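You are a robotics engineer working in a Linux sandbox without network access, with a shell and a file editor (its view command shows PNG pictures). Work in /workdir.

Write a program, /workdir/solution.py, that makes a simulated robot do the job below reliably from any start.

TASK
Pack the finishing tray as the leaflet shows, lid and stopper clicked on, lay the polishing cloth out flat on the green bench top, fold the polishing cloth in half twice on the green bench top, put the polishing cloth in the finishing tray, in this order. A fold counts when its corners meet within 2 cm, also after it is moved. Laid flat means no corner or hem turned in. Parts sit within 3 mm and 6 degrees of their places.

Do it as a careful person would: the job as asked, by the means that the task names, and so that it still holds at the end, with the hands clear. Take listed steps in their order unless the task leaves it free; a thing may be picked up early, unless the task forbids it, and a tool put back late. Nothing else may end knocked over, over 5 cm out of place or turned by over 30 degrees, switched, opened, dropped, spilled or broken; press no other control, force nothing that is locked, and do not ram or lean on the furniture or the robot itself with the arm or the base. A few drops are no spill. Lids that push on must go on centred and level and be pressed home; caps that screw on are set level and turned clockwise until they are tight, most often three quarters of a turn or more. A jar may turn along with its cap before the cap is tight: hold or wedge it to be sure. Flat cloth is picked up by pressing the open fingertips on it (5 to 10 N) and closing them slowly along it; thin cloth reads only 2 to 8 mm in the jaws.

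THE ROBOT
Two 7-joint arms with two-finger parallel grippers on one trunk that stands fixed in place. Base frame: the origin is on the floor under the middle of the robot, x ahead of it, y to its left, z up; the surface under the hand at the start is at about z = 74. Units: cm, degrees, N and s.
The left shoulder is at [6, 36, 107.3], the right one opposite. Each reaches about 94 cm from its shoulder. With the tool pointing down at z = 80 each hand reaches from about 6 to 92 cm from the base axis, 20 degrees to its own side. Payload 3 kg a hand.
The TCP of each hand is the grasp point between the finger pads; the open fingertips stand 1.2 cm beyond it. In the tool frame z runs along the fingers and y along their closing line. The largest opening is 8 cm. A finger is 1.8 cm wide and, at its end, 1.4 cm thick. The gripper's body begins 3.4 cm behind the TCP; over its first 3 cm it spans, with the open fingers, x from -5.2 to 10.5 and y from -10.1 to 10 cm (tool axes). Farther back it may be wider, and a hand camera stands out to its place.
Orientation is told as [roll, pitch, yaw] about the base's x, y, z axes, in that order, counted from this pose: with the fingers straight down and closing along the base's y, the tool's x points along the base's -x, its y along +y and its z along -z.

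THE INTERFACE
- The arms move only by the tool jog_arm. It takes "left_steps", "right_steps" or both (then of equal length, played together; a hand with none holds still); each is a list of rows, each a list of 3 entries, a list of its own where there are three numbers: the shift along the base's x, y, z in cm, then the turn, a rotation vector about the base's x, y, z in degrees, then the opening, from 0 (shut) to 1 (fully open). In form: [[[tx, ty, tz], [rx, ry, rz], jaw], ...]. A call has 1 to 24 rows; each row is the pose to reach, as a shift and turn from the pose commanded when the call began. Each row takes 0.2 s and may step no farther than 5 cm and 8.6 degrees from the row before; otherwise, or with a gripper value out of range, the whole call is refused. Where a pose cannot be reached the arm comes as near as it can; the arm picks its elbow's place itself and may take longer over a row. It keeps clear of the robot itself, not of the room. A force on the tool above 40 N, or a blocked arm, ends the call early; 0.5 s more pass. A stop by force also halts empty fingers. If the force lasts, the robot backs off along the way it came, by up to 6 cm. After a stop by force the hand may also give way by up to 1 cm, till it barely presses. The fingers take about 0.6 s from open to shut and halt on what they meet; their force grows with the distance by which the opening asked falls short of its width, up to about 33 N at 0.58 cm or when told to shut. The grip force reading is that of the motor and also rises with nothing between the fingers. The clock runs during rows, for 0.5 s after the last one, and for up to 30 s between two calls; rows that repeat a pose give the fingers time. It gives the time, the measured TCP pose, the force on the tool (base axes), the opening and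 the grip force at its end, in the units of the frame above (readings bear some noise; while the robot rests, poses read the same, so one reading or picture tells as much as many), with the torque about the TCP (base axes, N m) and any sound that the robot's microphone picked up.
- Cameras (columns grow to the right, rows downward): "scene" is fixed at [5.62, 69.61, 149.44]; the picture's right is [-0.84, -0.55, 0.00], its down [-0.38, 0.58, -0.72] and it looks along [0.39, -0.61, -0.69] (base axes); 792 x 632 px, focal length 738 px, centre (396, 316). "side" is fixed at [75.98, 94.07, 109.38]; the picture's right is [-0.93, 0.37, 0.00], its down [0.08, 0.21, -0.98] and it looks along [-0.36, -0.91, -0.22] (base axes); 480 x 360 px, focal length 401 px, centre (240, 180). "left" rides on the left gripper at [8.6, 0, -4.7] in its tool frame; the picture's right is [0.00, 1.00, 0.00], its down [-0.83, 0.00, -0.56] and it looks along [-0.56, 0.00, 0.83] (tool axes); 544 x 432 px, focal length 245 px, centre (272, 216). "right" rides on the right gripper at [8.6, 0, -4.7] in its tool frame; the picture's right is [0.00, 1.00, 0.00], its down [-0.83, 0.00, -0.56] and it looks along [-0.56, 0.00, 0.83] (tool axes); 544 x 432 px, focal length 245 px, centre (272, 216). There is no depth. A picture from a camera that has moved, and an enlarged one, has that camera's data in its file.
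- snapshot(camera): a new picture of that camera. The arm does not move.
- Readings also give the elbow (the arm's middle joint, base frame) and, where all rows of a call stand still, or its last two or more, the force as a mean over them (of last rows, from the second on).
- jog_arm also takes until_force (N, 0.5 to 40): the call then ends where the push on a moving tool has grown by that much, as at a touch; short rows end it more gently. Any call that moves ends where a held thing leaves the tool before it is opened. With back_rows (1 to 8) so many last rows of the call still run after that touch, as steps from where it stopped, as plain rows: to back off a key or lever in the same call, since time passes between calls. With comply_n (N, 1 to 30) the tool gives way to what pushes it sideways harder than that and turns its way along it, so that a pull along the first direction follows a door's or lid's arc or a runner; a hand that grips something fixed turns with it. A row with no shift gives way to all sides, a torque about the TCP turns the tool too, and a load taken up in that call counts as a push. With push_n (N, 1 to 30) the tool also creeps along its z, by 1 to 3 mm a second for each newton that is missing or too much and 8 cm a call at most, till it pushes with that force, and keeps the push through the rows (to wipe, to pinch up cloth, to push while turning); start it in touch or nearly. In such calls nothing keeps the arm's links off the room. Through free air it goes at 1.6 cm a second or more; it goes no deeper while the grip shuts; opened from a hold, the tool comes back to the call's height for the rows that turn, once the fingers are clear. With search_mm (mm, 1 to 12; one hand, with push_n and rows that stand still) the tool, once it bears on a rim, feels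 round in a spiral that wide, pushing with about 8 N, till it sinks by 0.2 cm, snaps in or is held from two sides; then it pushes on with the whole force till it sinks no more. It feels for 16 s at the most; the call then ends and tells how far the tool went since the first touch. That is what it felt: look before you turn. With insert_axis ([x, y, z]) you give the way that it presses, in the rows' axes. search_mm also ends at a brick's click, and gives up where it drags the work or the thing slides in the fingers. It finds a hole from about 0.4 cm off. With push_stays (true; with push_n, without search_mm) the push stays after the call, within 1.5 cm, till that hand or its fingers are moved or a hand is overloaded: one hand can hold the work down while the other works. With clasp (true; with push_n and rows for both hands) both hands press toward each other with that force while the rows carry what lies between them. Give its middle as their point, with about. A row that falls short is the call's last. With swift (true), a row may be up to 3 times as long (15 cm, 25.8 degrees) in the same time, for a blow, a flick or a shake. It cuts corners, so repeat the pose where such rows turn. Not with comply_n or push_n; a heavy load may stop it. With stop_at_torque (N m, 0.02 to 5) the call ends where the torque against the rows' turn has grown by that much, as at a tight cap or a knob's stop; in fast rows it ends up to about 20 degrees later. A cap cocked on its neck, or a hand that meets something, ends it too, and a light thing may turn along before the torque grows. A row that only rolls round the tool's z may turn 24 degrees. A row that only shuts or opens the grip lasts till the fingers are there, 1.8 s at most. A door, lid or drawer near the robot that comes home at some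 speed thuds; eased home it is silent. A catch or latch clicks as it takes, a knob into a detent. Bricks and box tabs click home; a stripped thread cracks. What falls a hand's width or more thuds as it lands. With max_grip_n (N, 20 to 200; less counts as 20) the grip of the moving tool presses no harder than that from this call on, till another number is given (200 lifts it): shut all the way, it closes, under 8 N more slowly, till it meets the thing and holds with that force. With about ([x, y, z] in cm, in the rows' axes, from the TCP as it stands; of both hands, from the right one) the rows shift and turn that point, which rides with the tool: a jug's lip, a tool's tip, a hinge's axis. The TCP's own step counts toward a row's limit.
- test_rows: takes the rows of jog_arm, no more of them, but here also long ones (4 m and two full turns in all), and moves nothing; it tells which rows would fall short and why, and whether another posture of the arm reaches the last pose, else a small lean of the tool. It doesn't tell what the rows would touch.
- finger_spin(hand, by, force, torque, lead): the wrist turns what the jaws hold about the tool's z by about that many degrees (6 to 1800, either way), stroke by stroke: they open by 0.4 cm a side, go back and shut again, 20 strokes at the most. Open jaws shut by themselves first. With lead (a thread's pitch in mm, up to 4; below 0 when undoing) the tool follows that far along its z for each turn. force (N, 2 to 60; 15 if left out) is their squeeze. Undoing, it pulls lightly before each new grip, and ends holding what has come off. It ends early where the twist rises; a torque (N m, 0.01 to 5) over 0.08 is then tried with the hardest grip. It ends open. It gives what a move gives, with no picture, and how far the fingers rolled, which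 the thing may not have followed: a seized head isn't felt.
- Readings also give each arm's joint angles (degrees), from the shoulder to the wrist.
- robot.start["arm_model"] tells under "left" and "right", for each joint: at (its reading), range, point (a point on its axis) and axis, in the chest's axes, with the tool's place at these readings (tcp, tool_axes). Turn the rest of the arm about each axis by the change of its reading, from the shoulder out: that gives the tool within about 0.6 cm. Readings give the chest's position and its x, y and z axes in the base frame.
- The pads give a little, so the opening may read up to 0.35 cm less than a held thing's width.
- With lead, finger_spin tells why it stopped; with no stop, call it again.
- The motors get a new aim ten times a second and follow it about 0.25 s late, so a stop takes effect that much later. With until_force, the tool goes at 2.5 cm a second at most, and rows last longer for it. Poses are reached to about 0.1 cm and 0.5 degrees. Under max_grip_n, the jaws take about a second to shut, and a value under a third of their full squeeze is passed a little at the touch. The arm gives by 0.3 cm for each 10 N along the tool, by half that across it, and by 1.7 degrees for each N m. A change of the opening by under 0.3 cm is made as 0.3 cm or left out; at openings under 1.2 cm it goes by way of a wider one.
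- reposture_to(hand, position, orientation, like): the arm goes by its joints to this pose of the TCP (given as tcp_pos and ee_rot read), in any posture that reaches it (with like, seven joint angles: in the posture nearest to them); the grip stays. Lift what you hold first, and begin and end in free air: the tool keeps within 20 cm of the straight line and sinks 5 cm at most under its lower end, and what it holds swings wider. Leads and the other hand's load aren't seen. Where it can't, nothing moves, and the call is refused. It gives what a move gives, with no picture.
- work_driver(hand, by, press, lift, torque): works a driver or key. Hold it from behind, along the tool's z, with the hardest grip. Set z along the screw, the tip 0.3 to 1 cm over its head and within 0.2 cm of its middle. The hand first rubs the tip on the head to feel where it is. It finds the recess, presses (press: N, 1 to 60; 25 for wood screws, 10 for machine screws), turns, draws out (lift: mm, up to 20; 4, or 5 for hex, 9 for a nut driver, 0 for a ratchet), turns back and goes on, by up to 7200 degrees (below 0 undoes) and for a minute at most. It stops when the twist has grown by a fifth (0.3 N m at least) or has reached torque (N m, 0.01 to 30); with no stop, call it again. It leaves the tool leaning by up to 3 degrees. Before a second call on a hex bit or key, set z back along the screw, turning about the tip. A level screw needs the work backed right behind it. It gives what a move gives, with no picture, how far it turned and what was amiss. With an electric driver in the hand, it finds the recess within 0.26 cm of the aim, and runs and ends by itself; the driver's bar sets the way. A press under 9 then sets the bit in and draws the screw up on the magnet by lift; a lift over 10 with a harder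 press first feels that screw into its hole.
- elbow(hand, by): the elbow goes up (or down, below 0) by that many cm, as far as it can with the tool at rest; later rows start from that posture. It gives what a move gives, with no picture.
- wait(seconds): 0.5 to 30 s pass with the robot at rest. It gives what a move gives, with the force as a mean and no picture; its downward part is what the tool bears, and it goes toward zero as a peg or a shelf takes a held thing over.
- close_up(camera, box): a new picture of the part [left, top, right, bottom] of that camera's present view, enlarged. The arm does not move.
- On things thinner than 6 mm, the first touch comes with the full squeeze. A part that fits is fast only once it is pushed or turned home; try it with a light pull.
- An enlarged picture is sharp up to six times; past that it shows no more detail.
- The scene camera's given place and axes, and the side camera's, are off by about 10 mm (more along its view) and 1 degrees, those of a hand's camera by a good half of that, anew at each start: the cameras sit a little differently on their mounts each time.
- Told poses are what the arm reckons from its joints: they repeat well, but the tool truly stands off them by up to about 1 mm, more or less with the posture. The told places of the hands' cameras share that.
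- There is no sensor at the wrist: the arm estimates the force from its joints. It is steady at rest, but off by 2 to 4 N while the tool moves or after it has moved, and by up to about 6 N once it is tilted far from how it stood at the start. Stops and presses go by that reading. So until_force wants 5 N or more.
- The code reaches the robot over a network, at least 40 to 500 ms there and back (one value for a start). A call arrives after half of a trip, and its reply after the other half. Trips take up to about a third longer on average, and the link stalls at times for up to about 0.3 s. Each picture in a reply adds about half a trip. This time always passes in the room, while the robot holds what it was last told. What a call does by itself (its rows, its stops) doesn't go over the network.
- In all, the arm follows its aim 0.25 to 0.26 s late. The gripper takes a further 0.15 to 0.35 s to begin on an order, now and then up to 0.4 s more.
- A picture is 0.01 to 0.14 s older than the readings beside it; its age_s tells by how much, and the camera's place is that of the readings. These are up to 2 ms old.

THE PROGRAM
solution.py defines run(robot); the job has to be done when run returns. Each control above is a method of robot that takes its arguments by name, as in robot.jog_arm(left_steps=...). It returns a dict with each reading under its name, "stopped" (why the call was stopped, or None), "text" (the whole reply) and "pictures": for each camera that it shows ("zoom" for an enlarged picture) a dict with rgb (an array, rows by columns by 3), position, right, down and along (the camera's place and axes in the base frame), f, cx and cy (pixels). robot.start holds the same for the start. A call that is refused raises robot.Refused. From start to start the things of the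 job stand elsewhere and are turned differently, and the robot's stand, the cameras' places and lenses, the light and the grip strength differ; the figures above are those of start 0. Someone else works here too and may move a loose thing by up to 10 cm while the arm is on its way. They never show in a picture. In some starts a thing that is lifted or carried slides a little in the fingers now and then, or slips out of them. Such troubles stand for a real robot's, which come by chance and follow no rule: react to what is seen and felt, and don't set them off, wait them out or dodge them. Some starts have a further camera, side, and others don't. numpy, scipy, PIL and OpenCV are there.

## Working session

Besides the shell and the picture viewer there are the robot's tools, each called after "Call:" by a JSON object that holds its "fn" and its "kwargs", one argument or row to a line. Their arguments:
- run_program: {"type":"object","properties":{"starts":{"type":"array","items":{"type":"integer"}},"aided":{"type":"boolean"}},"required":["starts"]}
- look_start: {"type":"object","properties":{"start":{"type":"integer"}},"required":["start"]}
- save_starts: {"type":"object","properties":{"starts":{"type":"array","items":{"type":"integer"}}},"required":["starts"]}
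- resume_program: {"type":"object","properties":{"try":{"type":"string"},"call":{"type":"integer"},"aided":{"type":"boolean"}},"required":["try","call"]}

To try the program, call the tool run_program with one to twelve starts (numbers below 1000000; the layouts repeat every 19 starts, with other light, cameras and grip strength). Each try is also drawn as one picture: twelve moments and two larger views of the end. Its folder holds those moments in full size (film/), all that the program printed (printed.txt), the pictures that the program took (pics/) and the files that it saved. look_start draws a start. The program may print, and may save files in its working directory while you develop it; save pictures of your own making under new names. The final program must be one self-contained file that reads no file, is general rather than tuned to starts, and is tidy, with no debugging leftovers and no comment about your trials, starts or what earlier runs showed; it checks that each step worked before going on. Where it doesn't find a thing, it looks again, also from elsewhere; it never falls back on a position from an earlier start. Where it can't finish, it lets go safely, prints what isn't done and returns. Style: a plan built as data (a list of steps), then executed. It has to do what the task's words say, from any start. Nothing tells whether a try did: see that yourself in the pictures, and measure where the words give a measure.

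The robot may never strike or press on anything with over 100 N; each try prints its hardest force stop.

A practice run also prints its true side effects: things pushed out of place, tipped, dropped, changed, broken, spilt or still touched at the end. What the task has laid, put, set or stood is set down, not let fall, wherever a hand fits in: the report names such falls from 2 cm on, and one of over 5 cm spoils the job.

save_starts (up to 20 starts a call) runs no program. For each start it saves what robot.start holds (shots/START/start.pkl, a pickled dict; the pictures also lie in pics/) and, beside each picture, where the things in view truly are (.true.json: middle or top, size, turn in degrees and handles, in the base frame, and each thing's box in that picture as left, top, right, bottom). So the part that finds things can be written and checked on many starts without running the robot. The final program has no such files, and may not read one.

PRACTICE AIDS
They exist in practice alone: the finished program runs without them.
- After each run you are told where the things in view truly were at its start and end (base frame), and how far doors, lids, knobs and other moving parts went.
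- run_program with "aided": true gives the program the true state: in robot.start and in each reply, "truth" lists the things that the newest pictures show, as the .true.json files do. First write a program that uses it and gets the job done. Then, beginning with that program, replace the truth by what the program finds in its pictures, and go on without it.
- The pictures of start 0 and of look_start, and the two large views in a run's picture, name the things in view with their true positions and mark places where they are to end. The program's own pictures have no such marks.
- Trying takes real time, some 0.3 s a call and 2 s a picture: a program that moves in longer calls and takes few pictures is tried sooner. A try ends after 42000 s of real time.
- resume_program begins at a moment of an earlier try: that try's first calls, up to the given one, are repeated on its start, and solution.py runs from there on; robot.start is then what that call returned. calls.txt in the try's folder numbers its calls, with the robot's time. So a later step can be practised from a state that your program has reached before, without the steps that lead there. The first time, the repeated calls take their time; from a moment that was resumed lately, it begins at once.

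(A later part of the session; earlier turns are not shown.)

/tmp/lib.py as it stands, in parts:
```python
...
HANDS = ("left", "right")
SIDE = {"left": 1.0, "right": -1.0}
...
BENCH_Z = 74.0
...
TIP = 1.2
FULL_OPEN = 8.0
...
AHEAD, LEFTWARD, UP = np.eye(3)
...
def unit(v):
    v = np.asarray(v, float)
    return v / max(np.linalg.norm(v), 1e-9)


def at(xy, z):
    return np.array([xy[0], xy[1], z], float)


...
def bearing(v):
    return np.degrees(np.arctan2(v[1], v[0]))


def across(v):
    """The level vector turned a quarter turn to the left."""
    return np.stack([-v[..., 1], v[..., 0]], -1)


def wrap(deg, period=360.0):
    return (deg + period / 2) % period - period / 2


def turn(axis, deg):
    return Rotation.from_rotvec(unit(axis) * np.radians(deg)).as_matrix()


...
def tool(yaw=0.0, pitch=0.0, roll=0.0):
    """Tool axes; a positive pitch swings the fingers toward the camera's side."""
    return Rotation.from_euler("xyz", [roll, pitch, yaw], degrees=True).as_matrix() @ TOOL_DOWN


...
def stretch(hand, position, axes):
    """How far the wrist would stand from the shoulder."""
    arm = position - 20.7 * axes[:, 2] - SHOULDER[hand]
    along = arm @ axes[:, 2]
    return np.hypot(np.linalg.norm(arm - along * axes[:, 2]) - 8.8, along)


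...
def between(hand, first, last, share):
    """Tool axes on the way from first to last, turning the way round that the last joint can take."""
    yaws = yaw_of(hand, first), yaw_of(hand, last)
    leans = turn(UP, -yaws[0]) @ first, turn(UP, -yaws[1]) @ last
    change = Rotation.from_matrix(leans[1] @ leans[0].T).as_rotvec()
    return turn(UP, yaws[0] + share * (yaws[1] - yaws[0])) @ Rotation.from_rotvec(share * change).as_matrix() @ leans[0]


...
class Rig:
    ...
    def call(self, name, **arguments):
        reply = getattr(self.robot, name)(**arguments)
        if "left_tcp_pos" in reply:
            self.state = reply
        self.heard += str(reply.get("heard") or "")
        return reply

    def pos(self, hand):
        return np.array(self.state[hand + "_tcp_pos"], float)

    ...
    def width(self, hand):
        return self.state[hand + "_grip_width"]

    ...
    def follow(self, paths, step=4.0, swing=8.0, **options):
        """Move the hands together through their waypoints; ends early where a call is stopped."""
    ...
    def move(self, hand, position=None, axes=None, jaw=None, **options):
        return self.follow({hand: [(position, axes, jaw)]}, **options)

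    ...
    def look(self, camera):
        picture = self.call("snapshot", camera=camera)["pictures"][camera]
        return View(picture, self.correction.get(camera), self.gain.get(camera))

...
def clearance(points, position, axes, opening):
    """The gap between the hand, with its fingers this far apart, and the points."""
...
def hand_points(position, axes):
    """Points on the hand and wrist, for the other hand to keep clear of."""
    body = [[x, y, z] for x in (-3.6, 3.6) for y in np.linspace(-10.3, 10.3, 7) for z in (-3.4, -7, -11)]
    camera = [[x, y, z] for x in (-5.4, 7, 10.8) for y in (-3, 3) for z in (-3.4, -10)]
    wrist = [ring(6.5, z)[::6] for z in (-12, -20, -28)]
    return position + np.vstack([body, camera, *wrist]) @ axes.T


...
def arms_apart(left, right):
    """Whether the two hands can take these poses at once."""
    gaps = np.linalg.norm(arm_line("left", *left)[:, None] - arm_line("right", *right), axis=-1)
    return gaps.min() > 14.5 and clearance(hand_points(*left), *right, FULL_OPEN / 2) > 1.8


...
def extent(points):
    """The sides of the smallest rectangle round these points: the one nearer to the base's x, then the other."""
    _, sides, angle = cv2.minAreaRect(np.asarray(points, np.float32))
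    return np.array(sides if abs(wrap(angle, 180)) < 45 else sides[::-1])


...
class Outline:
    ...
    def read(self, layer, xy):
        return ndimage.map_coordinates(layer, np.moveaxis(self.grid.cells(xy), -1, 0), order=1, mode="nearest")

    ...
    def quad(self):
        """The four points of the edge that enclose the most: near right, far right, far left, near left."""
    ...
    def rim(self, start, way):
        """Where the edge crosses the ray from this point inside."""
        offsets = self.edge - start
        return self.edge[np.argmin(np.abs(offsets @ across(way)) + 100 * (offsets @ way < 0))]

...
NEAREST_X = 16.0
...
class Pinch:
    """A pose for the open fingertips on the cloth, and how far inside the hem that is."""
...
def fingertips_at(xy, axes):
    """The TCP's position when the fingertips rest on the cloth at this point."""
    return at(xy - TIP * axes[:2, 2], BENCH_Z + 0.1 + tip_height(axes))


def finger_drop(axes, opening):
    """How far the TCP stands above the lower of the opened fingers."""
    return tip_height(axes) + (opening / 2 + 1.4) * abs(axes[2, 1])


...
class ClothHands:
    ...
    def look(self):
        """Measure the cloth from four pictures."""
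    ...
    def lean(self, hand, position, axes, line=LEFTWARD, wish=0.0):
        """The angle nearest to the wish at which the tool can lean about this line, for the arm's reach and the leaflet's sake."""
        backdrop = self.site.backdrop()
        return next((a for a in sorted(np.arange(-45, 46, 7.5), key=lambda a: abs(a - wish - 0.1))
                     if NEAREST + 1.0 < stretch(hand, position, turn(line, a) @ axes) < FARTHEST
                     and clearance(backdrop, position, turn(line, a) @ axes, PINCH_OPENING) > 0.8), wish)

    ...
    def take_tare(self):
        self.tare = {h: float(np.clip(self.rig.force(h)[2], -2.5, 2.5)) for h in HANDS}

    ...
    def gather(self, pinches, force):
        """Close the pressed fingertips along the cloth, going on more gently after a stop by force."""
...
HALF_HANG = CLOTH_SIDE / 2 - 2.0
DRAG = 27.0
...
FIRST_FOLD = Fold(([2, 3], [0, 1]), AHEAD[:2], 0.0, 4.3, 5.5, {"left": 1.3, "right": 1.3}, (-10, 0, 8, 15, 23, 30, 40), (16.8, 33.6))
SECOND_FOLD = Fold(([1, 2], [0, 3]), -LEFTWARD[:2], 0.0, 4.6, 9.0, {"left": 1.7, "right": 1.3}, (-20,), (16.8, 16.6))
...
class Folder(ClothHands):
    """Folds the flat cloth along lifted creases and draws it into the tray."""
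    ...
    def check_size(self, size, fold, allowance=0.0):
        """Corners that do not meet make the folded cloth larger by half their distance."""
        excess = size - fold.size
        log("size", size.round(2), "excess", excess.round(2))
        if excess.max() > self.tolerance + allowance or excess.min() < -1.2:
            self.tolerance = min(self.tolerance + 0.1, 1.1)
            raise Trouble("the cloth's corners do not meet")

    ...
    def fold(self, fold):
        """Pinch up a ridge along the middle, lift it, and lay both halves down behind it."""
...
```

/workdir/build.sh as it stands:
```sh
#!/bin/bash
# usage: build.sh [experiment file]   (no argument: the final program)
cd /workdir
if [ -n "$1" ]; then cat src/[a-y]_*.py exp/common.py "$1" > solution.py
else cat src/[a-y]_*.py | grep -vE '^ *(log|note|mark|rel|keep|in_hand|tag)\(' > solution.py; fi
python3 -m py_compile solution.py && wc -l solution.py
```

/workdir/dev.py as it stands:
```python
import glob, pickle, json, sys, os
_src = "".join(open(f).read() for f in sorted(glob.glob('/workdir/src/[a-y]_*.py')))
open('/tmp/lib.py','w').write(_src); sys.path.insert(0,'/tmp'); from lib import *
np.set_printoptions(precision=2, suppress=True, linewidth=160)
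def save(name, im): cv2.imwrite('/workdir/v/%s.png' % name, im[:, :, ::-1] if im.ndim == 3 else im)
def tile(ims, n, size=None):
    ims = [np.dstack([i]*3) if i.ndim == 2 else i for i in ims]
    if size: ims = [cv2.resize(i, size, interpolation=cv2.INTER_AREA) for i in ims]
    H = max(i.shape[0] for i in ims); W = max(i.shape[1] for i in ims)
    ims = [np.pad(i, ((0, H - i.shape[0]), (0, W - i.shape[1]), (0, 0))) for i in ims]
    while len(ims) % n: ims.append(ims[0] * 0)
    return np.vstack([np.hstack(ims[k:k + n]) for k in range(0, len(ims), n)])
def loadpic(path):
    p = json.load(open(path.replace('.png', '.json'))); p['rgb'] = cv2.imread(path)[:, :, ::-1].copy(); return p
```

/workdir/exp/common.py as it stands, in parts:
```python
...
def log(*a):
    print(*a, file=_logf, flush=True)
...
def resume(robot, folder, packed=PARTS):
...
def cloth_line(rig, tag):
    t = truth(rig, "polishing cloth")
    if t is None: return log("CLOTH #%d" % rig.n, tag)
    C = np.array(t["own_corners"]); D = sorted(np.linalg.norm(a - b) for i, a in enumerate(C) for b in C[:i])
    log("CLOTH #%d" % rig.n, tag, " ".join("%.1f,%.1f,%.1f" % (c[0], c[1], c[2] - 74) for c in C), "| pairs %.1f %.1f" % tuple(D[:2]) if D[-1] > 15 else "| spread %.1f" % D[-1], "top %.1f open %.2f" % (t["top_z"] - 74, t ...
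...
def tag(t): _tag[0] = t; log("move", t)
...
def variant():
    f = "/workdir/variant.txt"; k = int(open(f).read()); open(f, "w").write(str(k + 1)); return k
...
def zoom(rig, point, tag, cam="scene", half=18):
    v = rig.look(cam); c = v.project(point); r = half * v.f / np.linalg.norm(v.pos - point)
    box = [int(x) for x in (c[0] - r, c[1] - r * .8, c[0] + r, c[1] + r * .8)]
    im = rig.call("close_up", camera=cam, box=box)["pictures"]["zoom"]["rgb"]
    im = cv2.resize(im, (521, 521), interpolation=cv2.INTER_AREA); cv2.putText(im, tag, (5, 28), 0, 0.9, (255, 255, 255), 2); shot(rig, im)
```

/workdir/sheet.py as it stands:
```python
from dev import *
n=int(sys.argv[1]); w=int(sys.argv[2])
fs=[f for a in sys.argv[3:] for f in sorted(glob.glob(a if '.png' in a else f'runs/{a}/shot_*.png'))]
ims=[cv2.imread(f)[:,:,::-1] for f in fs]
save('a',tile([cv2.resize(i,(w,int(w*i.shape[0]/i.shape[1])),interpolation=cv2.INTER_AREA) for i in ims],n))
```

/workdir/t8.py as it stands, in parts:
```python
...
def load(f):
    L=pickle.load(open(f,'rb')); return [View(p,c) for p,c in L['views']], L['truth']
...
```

```bash
cd /workdir && cat src/e_bench.py; ls runs | tail -24; cat variants.txt; cat variant.txt; cat ed.py
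```

```text
# ---------------------------------------------------------------- the workplace

LEAFLET_RISE = np.array([13.4, 0.0, 26.5])
HEAP_HEIGHT = 7.5


def clearance(points, position, axes, opening):
    """The gap between the hand, with its fingers this far apart, and the points."""
    local = (points - position) @ axes
    local[:, 1] = np.abs(local[:, 1])
    half = opening / 2
    boxes = (((-1.0, half, -1.0), (1.0, half + 1.5, TIP)), ((-1.1, half, -3.4), (1.1, half + 2.7, -1.0)),
             ((-3.6, 0, -11.0), (3.6, 10.3, -3.4)), ((-5.4, 0, -10.0), (10.8, 3.0, -3.4)),
             ((-6.5, 0, -28.0), (6.5, 6.5, -9.0)))
    return min(np.linalg.norm(np.maximum(0, np.maximum(low - local, local - high)), axis=1).min()
               for low, high in map(np.array, boxes))


def hand_points(position, axes):
    """Points on the hand and wrist, for the other hand to keep clear of."""
    body = [[x, y, z] for x in (-3.6, 3.6) for y in np.linspace(-10.3, 10.3, 7) for z in (-3.4, -7, -11)]
    camera = [[x, y, z] for x in (-5.4, 7, 10.8) for y in (-3, 3) for z in (-3.4, -10)]
    wrist = [ring(6.5, z)[::6] for z in (-12, -20, -28)]
    return position + np.vstack([body, camera, *wrist]) @ axes.T


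def arm_line(hand, position, axes):
    """Points along the middle of the wrist and the forearm, with the elbow up."""
    wrist = position - 20.7 * axes[:, 2]
    back = SHOULDER[hand] - wrist
    joint = wrist + 8.8 * unit(back - (back @ axes[:, 2]) * axes[:, 2])
    elbow = (joint + SHOULDER[hand]) / 2 + UP * np.sqrt(max(36 ** 2 - stretch(hand, position, axes) ** 2 / 4, 0))
    bends = (position - 10 * axes[:, 2], wrist - 5 * axes[:, 2], joint, elbow)
    return np.vstack([np.linspace(a, b, 10) for a, b in zip(bends, bends[1:])])


def arms_apart(left, right):
    """Whether the two hands can take these poses at once."""
    gaps = np.linalg.norm(arm_line("left", *left)[:, None] - arm_line("right", *right), axis=-1)
    return gaps.min() > 14.5 and clearance(hand_points(*left), *right, FULL_OPEN / 2) > 1.8


def body_points(part, place):
    """Points on the part's surface, to keep clear of."""
    if part.round:
        layers = [ring(1.2 if part is BOTTLE and z > 6.5 else part.radius, z)[::2]
                  for z in np.arange(part.height, 0, -0.7)]
    else:
        layers = [[[x, y, z] for x in np.linspace(-2, 2, 5) for y in np.linspace(-2.8, 2.8, 7)]
                  for z in np.arange(part.height, 0, -0.9)]
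    return place.foot + np.concatenate(layers) @ place.axes.T


def eye_pose(point, yaw, pitch):
    """The tool pose that puts the hand's camera at this point."""
    axes = tool(yaw, pitch)
    return np.asarray(point, float) - axes @ CAMERA_IN_TOOL, axes


class Workplace:
    """What is known of the bench and the things on it, and moves that keep clear of them."""

    def __init__(self, rig):
        self.rig = rig
        self.grid = Grid((10, -80), (105, 68), 0.25)
        self.bench = self.leaflet = self.tray = None
        self.places = {}
        self.heap = np.zeros((0, 3))

    def backdrop(self):
        """Points on the leaflet and on the wall behind the bench."""
        foot = np.linspace(at(self.leaflet[0], BENCH_Z), at(self.leaflet[1], BENCH_Z), 30)
        leaflet = foot + np.linspace(0, 1, 22)[:, None, None] * LEAFLET_RISE
        wall = [[self.bench[1][0], y, z] for y in np.arange(-60, 70, 4.0) for z in np.arange(75, 135, 4.0)]
        return np.vstack([leaflet.reshape(-1, 3), wall])

    def clutter(self, but=None, give=0.0):
        """Points on the tray's rim, the heaped cloth (pressed down by as much as it may give) and the parts."""
        rim = np.array([[x, y, TRAY_HEIGHT] for x in np.linspace(-15, 15, 31) for y in np.linspace(-11.5, 11.5, 24)
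                        if x > 6.9 or x < -14 or abs(y) > 10.6])
        parts = [body_points(part, place) for part, place in self.places.items() if part is not but]
        return np.vstack([self.tray.foot + rim @ self.tray.axes.T, self.heap - UP * give, *parts])

    def obstacles(self, but=None, give=0.0):
        return np.vstack([self.backdrop(), self.clutter(but, give)])

    def tray_local(self, xy):
        return (np.asarray(xy, float)[..., :2] - self.tray.foot[:2]) @ self.tray.axes[:2, :2]

    def in_bay(self, xy, margin=0.0):
        return np.all(np.abs(self.tray_local(xy) - CLOTH_BAY) < BAY_SIDE / 2 - margin, -1)

    def on_tray(self, xy, margin=0.0):
        return np.all(np.abs(self.tray_local(xy)) < np.array(TRAY_SIZE) / 2 + margin, -1)

    def ground(self, xy):
        """The points of the bench, the tray's bay or its pocketed shelf on which things would rest here."""
        xy = np.asarray(xy, float)[..., :2]
        shelf = self.tray_local(xy)[..., 0] > CLOTH_BAY[0] + BAY_SIDE / 2
        z = BENCH_Z + self.on_tray(xy) * np.where(shelf, TRAY_HEIGHT, BAY_FLOOR)
        return np.concatenate([xy, z[..., None]], -1)

    def open_bench(self, xy, margin=0.0):
        """Whether these points are on the green top, off the tray and not under the leaflet."""
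        xy = np.asarray(xy, float)[..., :2]
        inside = np.all((xy > self.bench[0] + margin) & (xy < self.bench[1] - margin), -1)
        face = np.interp(xy[..., 1], self.leaflet[:, 1], self.leaflet[:, 0])
        behind = ((xy[..., 0] > face - margin) & (xy[..., 1] > self.leaflet[0, 1] - margin)
                  & (xy[..., 1] < self.leaflet[1, 1] + margin))
        return inside & ~self.on_tray(xy, margin) & ~behind

    def travel(self, hand, position, axes, jaw=None, height=None):
        """Go up, across and down, at a height that clears the leaflet."""
        rig = self.rig
        start, first = rig.pos(hand), rig.axes(hand)
        height = max(start[2], position[2]) if height is None else height
        backdrop = self.backdrop()
        poses = [(start + share * (position - start), between(hand, first, axes, share))
                 for share in np.linspace(0.1, 0.9, 9)]
        while height < 112 and min(clearance(backdrop, at(p, height), a, FULL_OPEN) for p, a in poses) < 1.0:
            height += 2.0
        path = [(at(start, height), None, None)] if abs(height - start[2]) > 0.3 else []
        path += [(at(poses[4][0], height), poses[4][1], jaw), (at(position, height), axes, jaw)]
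        if abs(height - position[2]) > 0.01:
            path.append((position, axes, jaw))
        rig.follow({hand: path})
        if np.linalg.norm(rig.pos(hand) - position) > 1.5:
            self.recover(hand, position, axes)

    def recover(self, hand, position, axes):
        """Reach a pose in free air by way of the joints after the straight way fell short."""
        rig = self.rig
        rig.move(hand, at(rig.pos(hand), max(rig.pos(hand)[2], 100.0)))
        above = at(position, max(position[2], 100.0))
        orientation = Rotation.from_matrix(axes @ TOOL_DOWN).as_euler("xyz", degrees=True)
        try:
            rig.call("reposture_to", hand=hand, position=above.tolist(), orientation=orientation.tolist())
        except rig.robot.Refused as refusal:
            raise Trouble(f"the {hand} hand cannot reach {np.round(position)}") from refusal
        rig.move(hand, position, axes)
        if np.linalg.norm(rig.pos(hand) - position) > 1.5:
            raise Trouble(f"the {hand} hand cannot reach {np.round(position)}")

    def park(self, hand):
        """Put the hand up and out of the other one's way."""
        rest = np.array([38.0, 58.0 * SIDE[hand], 116.0])
        if np.linalg.norm(self.rig.pos(hand) - rest) > 2:
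            self.travel(hand, rest, tool(), height=max(self.rig.pos(hand)[2], 102.0))

    def lift_hands(self, z=102.0):
        rig = self.rig
        if min(rig.pos(h)[2] for h in HANDS) < z - 1:
            rig.follow({h: [(at(rig.pos(h), max(rig.pos(h)[2], z)), None, None)] for h in HANDS})

    def views_from(self, poses):
        """Bring both open hands to these poses, high over the bench, and take their pictures."""
        rig = self.rig
        self.lift_hands()
        crowded = 20 - (rig.pos("left") - rig.pos("right"))[1]
        if crowded > 1:
            rig.follow({h: [(rig.pos(h) + LEFTWARD * SIDE[h] * crowded / 2, None, None)] for h in HANDS})
        rig.follow({h: [((rig.pos(h) + position) / 2, between(h, rig.axes(h), axes, 0.5), 1.0), (position, axes, 1.0)]
                    for h, (position, axes) in poses.items()})
        for h, (position, axes) in poses.items():
            if np.linalg.norm(rig.pos(h) - position) > 6 or angle_between(rig.axes(h), axes) > 15:
                self.recover(h, position, axes)
        return [rig.look(h) for h in HANDS]

    def overview(self, apart=27.0, z=112.0):
        """Pictures of the whole bench from both hands."""
        return [view for x, pitch in ((52.0, -5.0), (46.0, 28.0)) for view in
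                self.views_from({h: (np.array([x, apart * SIDE[h], z]), tool(0, pitch)) for h in HANDS})]

    def map_fixtures(self, views):
        bench = find_bench(views, self.grid)
        leaflet, tray = find_leaflet(views, self.grid, bench), find_tray(views, self.grid)
        if leaflet is None or tray is None:
            raise Trouble("the tray or the leaflet is not in sight")
        self.bench, self.leaflet, self.tray = bench, leaflet, tray

    def view_tray(self):
        """Measure the tray from straight above with the right hand; the picture."""
        for _ in range(2):
            self.park("left")
            was = self.tray.foot
            self.travel("right", *eye_pose(was + UP * 36, 0, 21), jaw=1.0)
            view = self.rig.look("right")
            found = (refine(view, TRAY_OUTLINES, self.tray, 1.5, 2.0), find_tray([view], self.grid))
            self.tray = max(filter(None, found), key=lambda place: place.score)
            log("view_tray", self.tray.foot, "%.1f %.2f" % (self.tray.yaw, self.tray.score))
            if self.tray.score > 0.25 and np.linalg.norm(self.tray.foot - was) < 4:
                return view
            self.map_fixtures(self.overview())
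        raise Trouble("the tray cannot be measured")

    def map_things(self, views, parts, ruled_out=()):
        """Note where these parts and the cloth lie, on the open bench or on the tray."""
        ground = self.ground(self.grid.points(BENCH_Z))
        allowed = self.open_bench(ground, 0.5)
        yellow = (vote(views, self.grid, "yellow", BENCH_Z + 2) > 0.4) & allowed
        cloth = largest(ndimage.binary_opening(yellow, np.ones((5, 5))))
        cells = self.grid.world(np.argwhere(cloth[::4, ::4]) * 4, BENCH_Z)
        depth = ndimage.distance_transform_edt(cloth)[::4, ::4][cloth[::4, ::4]] * self.grid.cell
        tops = np.minimum(3.5 + 1.5 * depth, HEAP_HEIGHT)
        self.heap = np.vstack([cells + np.outer(tops * share, UP) for share in (0.3, 0.65, 1.0)])
        allowed &= ~ndimage.binary_erosion(cloth, iterations=8)
        self.places = {part: place for part, place in self.places.items() if part not in parts}
        for part in sorted(parts, key=lambda part: part is TIN):
            cells = allowed | (self.on_tray(ground, -0.8) & (part is not BLOCK))
            taken = [(place.foot, other.radius + 1.0) for other, place in self.places.items()]
            for xy, radius in taken + [(xy, 2.5) for missed, xy in ruled_out if missed is part]:
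                cells = cells & (np.linalg.norm(ground[..., :2] - xy[:2], axis=-1) > radius)
            place = spot(part, views, self.grid, ground, cells)
            if place is not None:
                self.places[part] = place

    def calibrate(self):
        """Find each hand camera's true seat from views of the bench's speckle."""
        rig = self.rig
        x = float(np.clip(self.leaflet[:, 0].min() - 20, 40, 50))
        low = self.tray.foot[1] + 16
        centres = {"left": np.array([x, low + 44]), "right": np.array([x, low])}
        views = {h: [] for h in HANDS}
        for shift, z, yaw, pitch in (((2, 0), 104, 0, 25), ((2, -8), 87, 0, 0), ((2, 8), 87, 0, 0),
                                     ((0, 6), 89, -75, 10), ((2, 0), 88, 0, 30), ((0, -6), 89, 75, 10)):
            rig.follow({h: [(at(centres[h] + shift, z), tool(yaw, pitch), 1.0)] for h in HANDS})
            for h in HANDS:
                views[h].append(rig.look(h))
        rig.follow({h: [(at(centres[h], 100), tool(), 1.0)] for h in HANDS})
        for h in HANDS:
            correction, misfit, _ = fit_mount(views[h], centres[h])
            if misfit > 0.1 or np.abs(correction).max() > 3.0:
                raise Trouble(f"the {h} camera's views of the bench do not agree")
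            rig.correction[h] = correction

    def survey(self):
        rig = self.rig
        rig.gain = {}
        views = self.overview()
        rig.gain = {h: white_balance(views[k::2]) for k, h in enumerate(HANDS)}
        for view, hand in zip(views, HANDS * 2):
            view.rgb = np.clip(view.rgb * rig.gain[hand], 0, 255).astype(np.uint8)
        self.map_fixtures(views)
        self.calibrate()
        views = self.overview()
        self.map_fixtures(views)
        self.map_things(views, PARTS)
079_start0
080_start0
081_start0
082_start0
083_start0
084_start3
085_start7
086_start14
087_start3
088_start3
089_start3
090_start3
091_start3
092_start7
093_start7
094_start7
095_start1
095_start11
095_start2
095_start4
096_start4
097_start4
098_start4
099_start4
[('095_start4','lip',dict(run=2.0,force=7.0,pitches=(-15,),insets=dict(left=1.7,right=1.3)))]
4def sub(f,a,b,n=1):
    f=f if '/' in f else __import__('glob').glob('/workdir/src/%s*'%f)[0]
    s=open(f).read(); assert s.count(a)>=1,(f,a); assert n==0 or s.count(a)==1,('many',f,a); open(f,'w').write(s.replace(a,b))
def between(f,a,z,b):
    f=f if '/' in f else __import__('glob').glob('/workdir/src/%s*'%f)[0]
    s=open(f).read(); i=s.index(a); j=s.index(z,i+1) if z else len(s); open(f,'w').write(s[:i]+b+s[j:])
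```

```bash
cd /workdir && cp -r src src_old7 && cat > exp/e6.py <<'EOF'
import dataclasses
def sweepfold(ch, depth=3.0, off=0.5, roll=20.0, f=7.0, inset=1.5, tilt=3.0, w=4.6, lf=7.0):
    rig, o, site = ch.rig, ch.outline, ch.site; q = o.quad(); fold = SECOND_FOLD
    ends = [q[s].mean(0) for s in fold.sides]; line = unit(ends[0] - ends[1]); mid = np.mean(ends, 0)
    outward = -line
    axes = turn(at(across(outward), 0), tilt) @ tool(bearing(outward) - 90, 0)
    spot = o.rim(mid - off * fold.way, outward) - (depth - w / 2) * outward
    position = at(fingertips_at(spot, axes), BENCH_Z + 0.05 + finger_drop(axes, w))
    R = Pinch(0.0, position, axes, w, drift=-0.465 * at(outward, 0))
    log("stretch", stretch("right", position, axes))
    ok = ch.pinch({"right": R}, f)
    tips = rig.pos("right") + TIP * rig.axes("right")[:, 2]
    A = turn(at(across(outward), 0), roll) @ tool(bearing(outward) - 90, 0)
    rig.move("right", at(tips, BENCH_Z + 2.5) - TIP * A[:, 2], A, step=1.0)
    zoom(rig, tips, "swept", half=14); cloth_line(rig, "swept")
    R = Pinch(0, fingertips_at(tips[:2], A), A)
    AL = tool(bearing(-line), -20)
    L = Pinch(0, fingertips_at(o.rim(mid, line) - inset * line, AL), AL, 4.6)
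    log("apart", clearance(hand_points(L.position, L.axes), rig.pos("right"), A, 1.0), arms_apart((L.position, L.axes), (R.position, A)))
    h = "left"; jaw = L.opening / FULL_OPEN; wide = at(L.position[:2] + [0, 16], 98)
    rig.follow({h: [((rig.pos(h) + wide) / 2, between(h, rig.axes(h), AL, 0.5), jaw), (wide, AL, jaw), (L.position + [0, 10, 3], AL, jaw), (L.position + UP * 1.5, AL, jaw)]})
    log("short", rig.pos(h) - L.position)
    ch.take_tare(); rig.move(h, L.position + UP * 0.05, AL, step=0.3, until_force=6.0)
    ch.gather({h: L}, lf); log("pinched", rig.width("left"), rig.width("right"))
    pinches = {"left": L, "right": R}
    landing, pole = ch.landing(fold), at(across(fold.way), 0)
    centre = np.mean([p.position for p in pinches.values()], 0)
    spin = turn(UP, wrap(bearing(fold.way) + 90 - bearing(line), 180))
    def path(*profile):
        legs = {h: [] for h in HANDS}
        for (h, pinch), (short, height, opening) in product(pinches.items(), profile):
            middle = np.maximum(landing - short * fold.way, [NEAREST_X, -np.inf])
            position = at(middle, pinch.position[2] + height) + spin @ at(pinch.position - centre, 0)
            position = position + opening / 2 * (at(fold.way, 0) if h == "left" else spin @ at(outward, 0) + UP * 0.4)
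            legs[h].append((position, spin @ pinch.axes, opening / FULL_OPEN))
        return legs
    lifted = path((DRAG, HALF_HANG + 2, 0))
    rig.follow({h: [(pinches[h].position + UP * (HALF_HANG - 2), None, None)] + lifted[h] for h in HANDS}, step=2.0)
    rig.call("wait", seconds=1.0)
    zoom(rig, (rig.pos("left") + rig.pos("right")) / 2 - UP * 8, "hang"); cloth_line(rig, "hang")
    rig.follow(path((DRAG - 2, HALF_HANG + 0.5, 0), (DRAG - 12, HALF_HANG - 3.5, 0), (DRAG - 18, HALF_HANG / 2 - 1, 0), (2, 1.2, 0), (0, 0.6, 0)), step=1.6)
    rig.follow(path(*[(0, 0.6, opening) for opening in (0.75, 1.5, 2.25, 3, 3, 3, 3)]))
    rig.follow(path((0, 9, 3)), step=1.5)
    ch.where = landing - 7 * fold.way
    tag("fold"); ch.check_size(extent(ch.look().edge), fold)
def run(robot):
    V = eval(open("/workdir/variants.txt").read()); folder, fn, v = V[variant() % len(V)]; log("variant", fn, v)
    rig, site, pk = resume(robot, folder)
    ch = Folder(site); ch.where = ch.middle; ch.look()
    try: globals()[fn](ch, **v)
    except Trouble as e: log("TROUBLE", e)
EOF
./build.sh exp/e6.py && echo 0 > variant.txt && cat > variants.txt <<'EOF'
[('095_start4','sweepfold',dict())]
EOF
```

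```text
2376 solution.py
```

Call:
{"fn": "resume_program", "kwargs": {
  "try": "095_start4",
  "call": 322,
  "aided": true
}}

```text
start 4: the program ran to its end; ended at 690 s after 34 calls; force stops 0; side effects: none; picture: runs/100_start4/film.png
truly, at the start (base frame, cm): wax tin middle [46.9, 28.8, 76.0], turned 95.0 degrees; teak oil bottle middle [62.5, 27.2, 78.1], turned 109.0 degrees; cork rubbing block middle [50.4, 2.7, 75.8], turned -119.0 degrees; wax tin lid middle [39.9, 18.5, 74.6], turned -78.0 degrees; bottle stopper middle [55.4, 25.5, 75.2], turned 103.0 degrees; polishing cloth middle [75.5, 12.7, 75.8], its own corners [[68.7, 18.2, 74.1], [64.8, 8.3, 74.3], [86.6, 14.8, 74.3], [83.4, 20.5, 74.1]], 25% lying open; green bench top top [63.5, -15.0, 74.0], turned -90.0 degrees; finishing tray top [48.5, -48.0, 74.6], turned -90.0 degrees; leaflet middle [80.6, -20.0, 87.3], turned -88.0 degrees; finishing tray middle [52.0, -48.0, 75.4], turned -90.0 degrees
truly, at the end (base frame, cm): wax tin middle [63.2, -40.5, 77.2], turned 117.0 degrees; teak oil bottle middle [63.2, -48.3, 79.3], turned 75.0 degrees; cork rubbing block middle [63.1, -55.6, 77.0], turned -90.0 degrees; wax tin lid middle [63.2, -40.5, 79.0], turned -116.0 degrees; bottle stopper middle [63.2, -48.3, 83.4], turned 73.0 degrees; polishing cloth middle [49.3, -14.7, 74.6], its own corners [[41.6, -6.3, 74.1], [37.4, -12.8, 74.1], [46.0, -9.7, 74.1], [46.0, -3.1, 74.1]], 31% lying open; green bench top top [63.5, -15.0, 74.0], turned -90.0 degrees; finishing tray top [48.5, -48.0, 74.6], turned -90.0 degrees
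```

```bash
cd /workdir && cut -c1-230 runs/100_start4/log.txt; python3 sheet.py 4 480 100_start4
```

```text
variant sweepfold {}
#2  t=632 (2s) l [57.58, 17.98, 111.56] [0, 21, 0] w7.98 F[1.4, 1.0, -0.6] e0 r [57.54, -17.95, 111.57] [0, 21, 0] w7.98 F[-0.2, -1.2, -1.3] e9  
#5  t=635 (2s) l [42.34, 18.1, 112.53] [0, -2, 0] w7.98 F[0.2, -0.1, -0.7] e-2 r [42.35, -17.94, 112.69] [0, -2, 0] w7.98 F[-0.7, 0.0, -1.1] e-19  
CLOTH #7 look1  A0.51 slack 8.6 ext [16.9 33.6] 42.4,10.7,0.1 42.3,-22.2,0.5 42.3,-22.8,0.1 42.5,11.0,0.1 | pairs 0.3 0.7 top 1.1 open 0.49
stretch 39.848046401776244
poses [('right', array([42.9, -5.6, 75.4]), 90, array([ 0.05,  0.  , -1.  ]))]
#8  t=640 (3s) r [42.85, -5.58, 84.98] [-3, 0, 90] w4.65 F[-0.2, 0.5, -0.6] e10  
#9  t=642 (1s) r [42.92, -5.74, 76.91] [-3, 0, 90] w4.65 F[0.1, 0.5, 1.3] e12  
#10  t=644 (2s) r [42.84, -5.64, 75.46] [-3, 0, 90] w4.65 F[-1.2, 0.9, 1.3] e12  
#11  t=648 (17s) r [45.16, -5.57, 75.44] [-3, 0, 90] w0.17 F[-2.8, -0.5, 9.1] e12  
pinch right stretch 42 tare 1.3 z -0.00 w 0.17
#12  t=649 (3s) r [45.09, -5.67, 77.64] [-3, 0, 90] w0.17 F[0.8, 0.4, -2.2] e12  
pinched 0.17
#13  t=650 (4s) r [44.75, -5.64, 77.71] [-20, 0, 90] w0.17 F[-1.2, 2.1, -0.6] e9  
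CLOTH #15 swept 42.5,9.5,0.1 42.3,-21.2,0.5 42.2,-22.4,0.1 42.7,10.3,0.1 | pairs 0.8 1.3 top 3.6 open 0.51
apart 3.5330066626073435 False
#16  t=655 (11s) l [53.33, 12.39, 102.21] [-2, -15, -127] w4.59 F[-1.3, 2.9, 0.6] e-1  
#17  t=659 (11s) l [57.83, -5.91, 76.95] [0, -20, -180] w4.59 F[-0.1, 1.1, -0.2] e-2  
short [ 0.   -0.    1.41]
#18  t=660 (5s) l [57.87, -5.95, 75.68] [0, -20, -180] w4.59 F[0.2, 0.8, -0.9] e-2  
#19  t=665 (20s) l [57.79, -6.06, 75.54] [0, -20, -180] w0.28 F[0.6, 2.3, 7.7] e-2  
pinched 0.28 0.17
#20  t=668 (14s) l [54.82, 4.92, 91.67] [0, -20, -180] w0.28 F[0.6, 0.4, -0.9] e-1 r [41.85, 5.03, 91.87] [-20, 0, 90] w0.17 F[-1.0, 1.7, 0.0] e5  
#21 wait t=670 (5s) l [54.85, 4.87, 91.71] [0, -20, -180] w0.28 F[0.5, 0.9, -0.7] e-1 r [41.82, 5.06, 91.87] [-20, 0, 90] w0.17 F[-1.1, 2.2, -0.1] e5  
CLOTH #23 hang 41.1,9.1,2.0 39.9,0.6,3.5 50.2,-1.0,0.1 44.7,5.1,0.1 | spread 13.7 top 18.0 open 0.12
#24  t=675 (23s) l [54.82, -21.24, 76.69] [1, -20, 180] w0.28 F[-0.5, 1.0, 4.7] e-0 r [41.93, -21.89, 75.85] [-20, 0, 90] w0.17 F[-1.2, 2.2, 0.9] e8  
#25  t=677 (6s) l [54.82, -21.22, 76.36] [1, -20, 180] w0.78 F[0.1, 0.9, -0.3] e-0 r [41.5, -21.99, 75.95] [-20, 0, 90] w0.76 F[-0.5, 1.4, 0.5] e8  
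#26  t=678 (4s) l [54.71, -21.58, 77.79] [0, -20, -180] w3.00 F[1.3, 0.7, -0.8] e0 r [41.08, -21.93, 78.98] [-20, 0, 90] w2.97 F[-0.1, 2.5, -2.2] e6  
move fold
#27  t=680 (2s) l [54.63, -21.37, 96.25] [0, -20, -180] w3.00 F[0.3, 1.0, -1.9] e0 r [41.04, -22.01, 98.64] [-20, 0, 90] w2.97 F[-0.4, 1.7, 0.2] e2  
#28  t=682 (1s) l [54.65, -11.75, 96.04] [0, -20, -180] w3.00 F[-0.8, 0.4, -1.3] e-1 r [42.1, -31.54, 98.6] [-20, 0, 90] w2.97 F[-1.2, 2.4, -0.4] e6  
#29  t=688 (3s) l [54.68, 9.99, 111.58] [0, 21, 0] w7.98 F[-0.6, 0.6, -0.4] e-3 r [54.74, -25.95, 111.55] [0, 21, 0] w7.95 F[0.3, -1.2, -1.6] e-0  
#32  t=690 (1s) l [39.17, 9.98, 112.64] [0, -2, 0] w7.98 F[-0.2, 0.9, -0.4] e5 r [39.24, -25.97, 112.54] [0, -2, 0] w7.95 F[-0.3, 0.9, 0.1] e1  
CLOTH #34 look2 fold A0.30 slack 13.9 ext [20.6 22.1] 41.6,-6.3,0.1 37.4,-12.8,0.1 46.0,-9.7,0.1 46.0,-3.1,0.1 | spread 13.0 top 2.9 open 0.31
size [20.63 22.12] excess [3.83 5.52]
TROUBLE the cloth's corners do not meet
```

View /workdir/v/a.png

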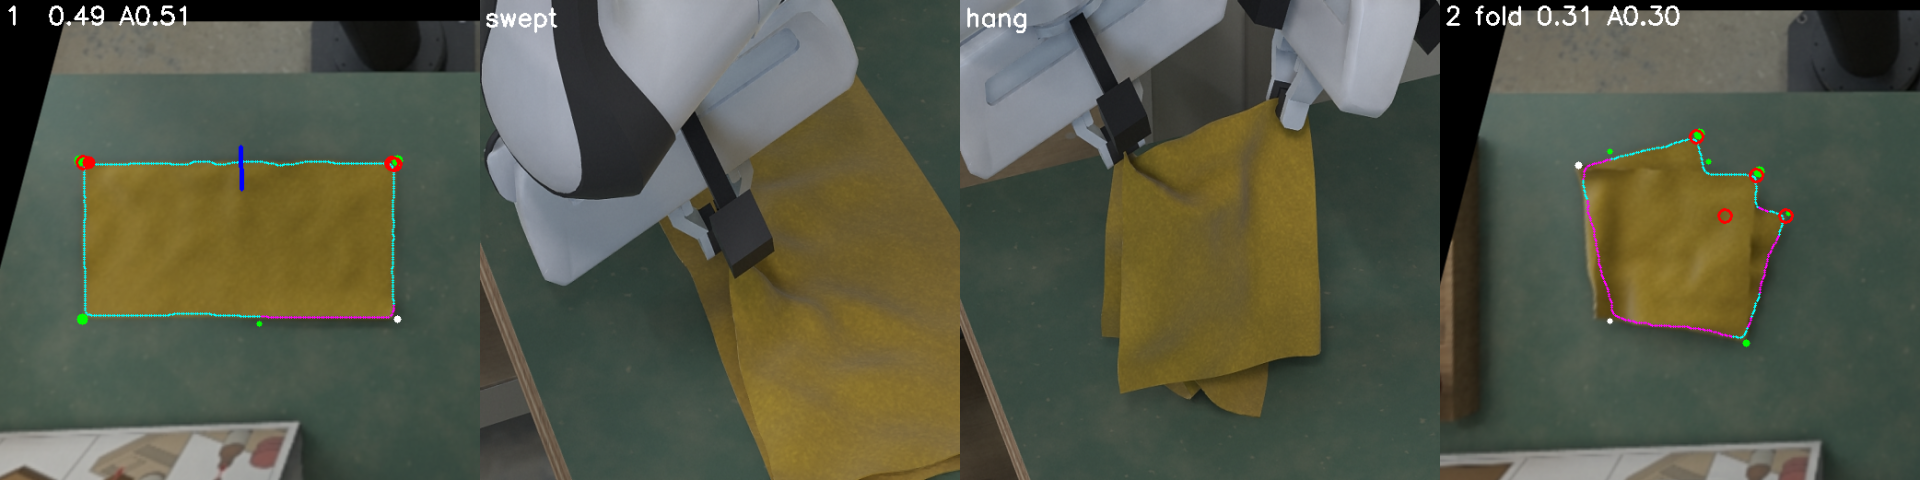

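```bash
cd /workdir && python3 - <<'EOF'
s=open('exp/e6.py').read()
s=s.replace("def run(robot):",'''def tidy(ch, depth=3.0, f=7.0, inset=2.0, tilt=3.0, w=4.6, pitch=-12, shake=0, high=6, ys=None):
    rig, o, site = ch.rig, ch.outline, ch.site; q = o.quad(); fold = FIRST_FOLD
    line = unit(q[2] - q[1]); outward = -across(line); log("quad", q.tolist())
    pinches = {}
    for h, end in zip(HANDS, (q[2], q[1])):
        axes = turn(at(across(outward), 0), tilt) @ tool(bearing(-SIDE[h] * line), pitch)
        spot = o.rim(end - SIDE[h] * inset * line - 3 * outward, outward) - (depth - w / 2) * outward
        position = at(fingertips_at(spot, axes), BENCH_Z + 0.05 + finger_drop(axes, w))
        pinches[h] = Pinch(0.0, position, axes, w, drift=-0.465 * at(outward, 0))
    log("apart", arms_apart(*[(p.position, p.axes) for p in pinches.values()]))
    ch.pinch(pinches, f, together=True)
    landing, pole = ch.landing(fold), at(across(fold.way), 0)
    centre = np.mean([pinch.position for pinch in pinches.values()], 0)
    spin = turn(UP, wrap(bearing(fold.way) + 90 - bearing(line), 180))
    def path(*profile):
        legs = {h: [] for h in HANDS}
        for (h, pinch), (short, height, opening) in product(pinches.items(), profile):
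            middle = np.maximum(landing - short * fold.way, [NEAREST_X, -np.inf])
            position = at(middle, pinch.position[2] + height) + spin @ at(pinch.position - centre, 0)
            axes = turn(pole, ch.lean(h, position, spin @ pinch.axes, pole)) @ spin @ pinch.axes
            legs[h].append((position, axes, opening / FULL_OPEN))
        return legs
    lifted = path((DRAG, HALF_HANG + high, 0))
    rig.follow({h: [(rig.pos(h) + UP * (HALF_HANG - 4) - 8 * AHEAD, None, None)] + lifted[h] for h in HANDS}, step=2.0)
    rig.call("wait", seconds=1.0)
    zoom(rig, (rig.pos("left") + rig.pos("right")) / 2 - UP * 8, "hang", cam="side"); cloth_line(rig, "hang")
    rig.follow(path((DRAG - 2, HALF_HANG + 0.5, 0), (DRAG - 12, HALF_HANG - 3.5, 0), (DRAG - 18, HALF_HANG / 2 - 1, 0), (2, 1.2, 0), (0, 0.6, 0)), step=1.6)
    rig.follow(path(*[(-opening / 2, 0.6, opening) for opening in (0.75, 1.5, 2.25, 3, 3, 3, 3)]))
    rig.follow(path((-1.5, 9, 3)), step=1.5)
    ch.where = landing - 7 * fold.way
    tag("tidy"); ch.check_size(extent(ch.look().edge), SECOND_FOLD)
def run(robot):''')
open('exp/e6.py','w').write(s)
EOF
python3 -c "
import pickle;print(pickle.load(open('/workdir/runs/095_start4/site.pkl','rb')))"
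./build.sh exp/e6.py && echo 0 > variant.txt && cat > variants.txt <<'EOF'
[('095_start4','tidy',dict())]
EOF
```

```text
{'corr': {'left': array([-0.07913682,  0.20966519, -1.0767298 ,  0.01061495,  0.18409216,
        0.06910123]), 'right': array([-0.21351624,  0.17232407,  0.50625626,  0.67001665,  0.00152571,
        0.23732077])}, 'gain': {'left': array([1.0152381 , 1.        , 0.96942857]), 'right': array([1.0121875 , 1.        , 1.01073529])}, 'bench': (array([ 32.5, -65. ]), array([94.75, 34.75])), 'leaflet': array([[ 71.75318194, -41.75      ],
       [ 70.4190065 ,   0.5       ]]), 'tray': (array([ 51.92533541, -48.08460112,  74.        ]), np.float64(0.06216763442148715)), 'n': 188, 'lens': {'left': (244.7, array([272., 216.])), 'right': (244.7, array([272., 216.]))}, 'side': True}
2407 solution.py
```

```bash
cd /workdir && tail -3 runs/100_start4/calls.txt
```

```text
354 689.6 s jog_arm
355 689.7 s snapshot
356 689.9 s snapshot
```

Call:
{"fn": "resume_program", "kwargs": {
  "try": "100_start4",
  "call": 356,
  "aided": true
}}

```text
start 4: the program ran to its end; ended at 738 s after 28 calls; force stops 0; side effects: none; picture: runs/101_start4/film.png
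truly, at the start (base frame, cm): wax tin middle [46.9, 28.8, 76.0], turned 95.0 degrees; teak oil bottle middle [62.5, 27.2, 78.1], turned 109.0 degrees; cork rubbing block middle [50.4, 2.7, 75.8], turned -119.0 degrees; wax tin lid middle [39.9, 18.5, 74.6], turned -78.0 degrees; bottle stopper middle [55.4, 25.5, 75.2], turned 103.0 degrees; polishing cloth middle [75.5, 12.7, 75.8], its own corners [[68.7, 18.2, 74.1], [64.8, 8.3, 74.3], [86.6, 14.8, 74.3], [83.4, 20.5, 74.1]], 25% lying open; green bench top top [63.5, -15.0, 74.0], turned -90.0 degrees; finishing tray top [48.5, -48.0, 74.6], turned -90.0 degrees; leaflet middle [80.6, -20.0, 87.3], turned -88.0 degrees; finishing tray middle [52.0, -48.0, 75.4], turned -90.0 degrees
truly, at the end (base frame, cm): wax tin middle [63.2, -40.5, 77.2], turned 117.0 degrees; teak oil bottle middle [63.2, -48.3, 79.3], turned 75.0 degrees; cork rubbing block middle [63.1, -55.6, 77.0], turned -90.0 degrees; wax tin lid middle [63.2, -40.5, 79.0], turned -116.0 degrees; bottle stopper middle [63.2, -48.3, 83.4], turned 73.0 degrees; polishing cloth middle [49.8, -10.0, 74.7], its own corners [[43.2, 0.6, 74.1], [41.0, -24.5, 75.2], [38.6, -4.8, 74.5], [44.7, 2.4, 74.1]], 35% lying open; green bench top top [63.5, -15.0, 74.0], turned -90.0 degrees; finishing tray top [48.5, -48.0, 74.6], turned -90.0 degrees
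```

```bash
cd /workdir && cut -c1-230 runs/101_start4/log.txt; python3 sheet.py 4 480 101_start4
```

```text
variant tidy {}
#2  t=692 (2s) l [57.79, 17.93, 111.64] [0, 21, 0] w7.98 F[0.9, 0.8, -2.0] e-1 r [57.63, -18.01, 111.65] [0, 21, 0] w7.95 F[-0.2, -0.2, -0.5] e-0  
#5  t=695 (2s) l [42.37, 18.09, 112.42] [0, -2, 0] w7.98 F[-1.5, 2.5, -0.4] e2 r [42.43, -17.95, 112.48] [0, -2, 0] w7.95 F[-1.1, -0.2, -0.6] e-1  
CLOTH #7 look1  A0.30 slack 13.8 ext [20.5 22.4] 41.6,-6.3,0.1 37.4,-12.8,0.1 46.0,-9.7,0.1 46.0,-3.1,0.1 | spread 13.0 top 2.9 open 0.31
quad [[40.792930781662534, -24.920986188536745], [56.58600430279611, -22.028366126474587], [59.127530112496785, -7.585487758805239], [41.84423335003, -6.426389959936799]]
apart True
poses [('left', array([58.3, -9.3, 75.6]), -100, array([-0.09, -0.2 , -0.98])), ('right', array([ 56.6, -20.3,  75.6]), 80, array([-0.01,  0.21, -0.98]))]
#8  t=702 (5s) l [58.15, -9.37, 85.08] [-3, -12, -99] w4.59 F[0.8, 1.7, -1.4] e8 r [56.53, -20.31, 85.16] [3, -12, 79] w4.56 F[0.4, 1.5, -0.9] e-5  
#9  t=704 (2s) l [58.33, -9.38, 77.15] [-3, -12, -99] w4.59 F[-0.2, 1.5, 0.6] e10 r [56.57, -20.35, 77.08] [3, -12, 79] w4.56 F[0.5, -0.3, -1.0] e-6  
#10  t=706 (5s) l [58.35, -9.35, 75.65] [-3, -12, -99] w4.59 F[0.8, 0.3, -0.1] e9  
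#11  t=708 (10s) r [56.62, -20.34, 75.63] [3, -12, 79] w4.56 F[0.9, -0.2, 1.7] e-6  
#12  t=713 (17s) l [56.23, -9.19, 75.59] [-3, -12, -100] w0.22 F[1.5, -1.8, 6.5] e10 r [54.62, -19.85, 75.62] [3, -12, 80] w0.22 F[1.1, 2.0, 6.3] e-6  
pinch left stretch 59 tare 0.6 z -0.01 w 0.22 right stretch 43 tare -1.0 z 0.02 w 0.22
#13  t=714 (5s) l [56.14, -9.04, 77.65] [-3, -12, -100] w0.22 F[1.1, 0.5, -0.1] e10 r [54.49, -19.86, 77.75] [3, -12, 80] w0.22 F[0.0, 2.1, -2.1] e-5  
pinched 0.22 0.22
#14  t=718 (15s) l [30.25, -0.4, 96.26] [-3, -12, -90] w0.22 F[1.2, -5.0, -2.5] e-11 r [30.4, -11.54, 96.13] [3, -12, 89] w0.22 F[0.9, 5.2, -1.1] e2  
#15 wait t=720 (5s) l [30.16, -0.46, 96.27] [-3, -12, -90] w0.22 F[0.9, -3.7, -2.2] e-11 r [30.35, -11.55, 96.14] [3, -12, 89] w0.22 F[0.6, 4.3, -1.1] e2  
CLOTH #17 hang 28.6,-0.8,6.2 29.7,-18.2,0.6 29.6,-6.7,1.1 28.8,1.5,7.5 | pairs 2.6 7.9 top 22.9 open 0.12
#18  t=725 (17s) l [57.12, -0.34, 76.35] [-3, -12, -89] w0.22 F[-0.1, -4.2, 0.2] e9 r [57.23, -11.41, 76.28] [3, -12, 89] w0.22 F[-0.7, 5.1, 0.4] e-5  
#19  t=727 (5s) l [58.58, -0.26, 76.03] [-3, -12, -90] w3.02 F[0.1, 0.1, -0.1] e10 r [58.81, -11.65, 76.11] [3, -12, 89] w3.02 F[0.0, 2.6, 0.8] e-5  
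#20  t=729 (2s) l [58.7, -0.4, 84.61] [-3, -12, -89] w3.02 F[-0.3, 0.9, -0.8] e9 r [58.81, -11.51, 84.65] [3, -12, 89] w3.02 F[0.6, -0.4, -0.5] e-5  
move tidy
#21  t=731 (1s) l [58.62, -0.38, 101.97] [-3, -12, -89] w3.02 F[1.6, 0.0, -2.1] e7 r [58.88, -11.47, 101.97] [3, -12, 89] w3.02 F[0.5, 1.1, -1.6] e-2  
#22  t=732 (1s) l [58.7, 4.02, 101.94] [-3, -12, -89] w3.02 F[1.0, 0.7, -0.4] e6 r [58.85, -15.95, 102.01] [3, -12, 89] w3.02 F[0.0, 0.8, -1.9] e-1  
#23  t=735 (2s) l [56.52, 12.12, 111.58] [0, 21, 0] w8.01 F[1.2, 0.2, -1.4] e3 r [56.56, -23.92, 111.54] [0, 21, 0] w8.01 F[-0.2, -1.2, -3.9] e-2  
#26  t=738 (1s) l [41.11, 11.98, 112.52] [0, -2, 0] w8.01 F[0.6, 1.3, 0.2] e-10 r [41.12, -23.89, 112.57] [0, -2, 0] w8.01 F[-2.3, 1.4, -0.3] e8  
CLOTH #28 look2 tidy A0.33 slack 14.1 ext [21.2 26. ] 43.2,0.6,0.1 41.0,-24.5,1.2 38.6,-4.8,0.5 44.7,2.4,0.1 | pairs 2.3 7.1 top 3.6 open 0.35
size [21.18 25.97] excess [4.38 9.37]
TROUBLE the cloth's corners do not meet
```

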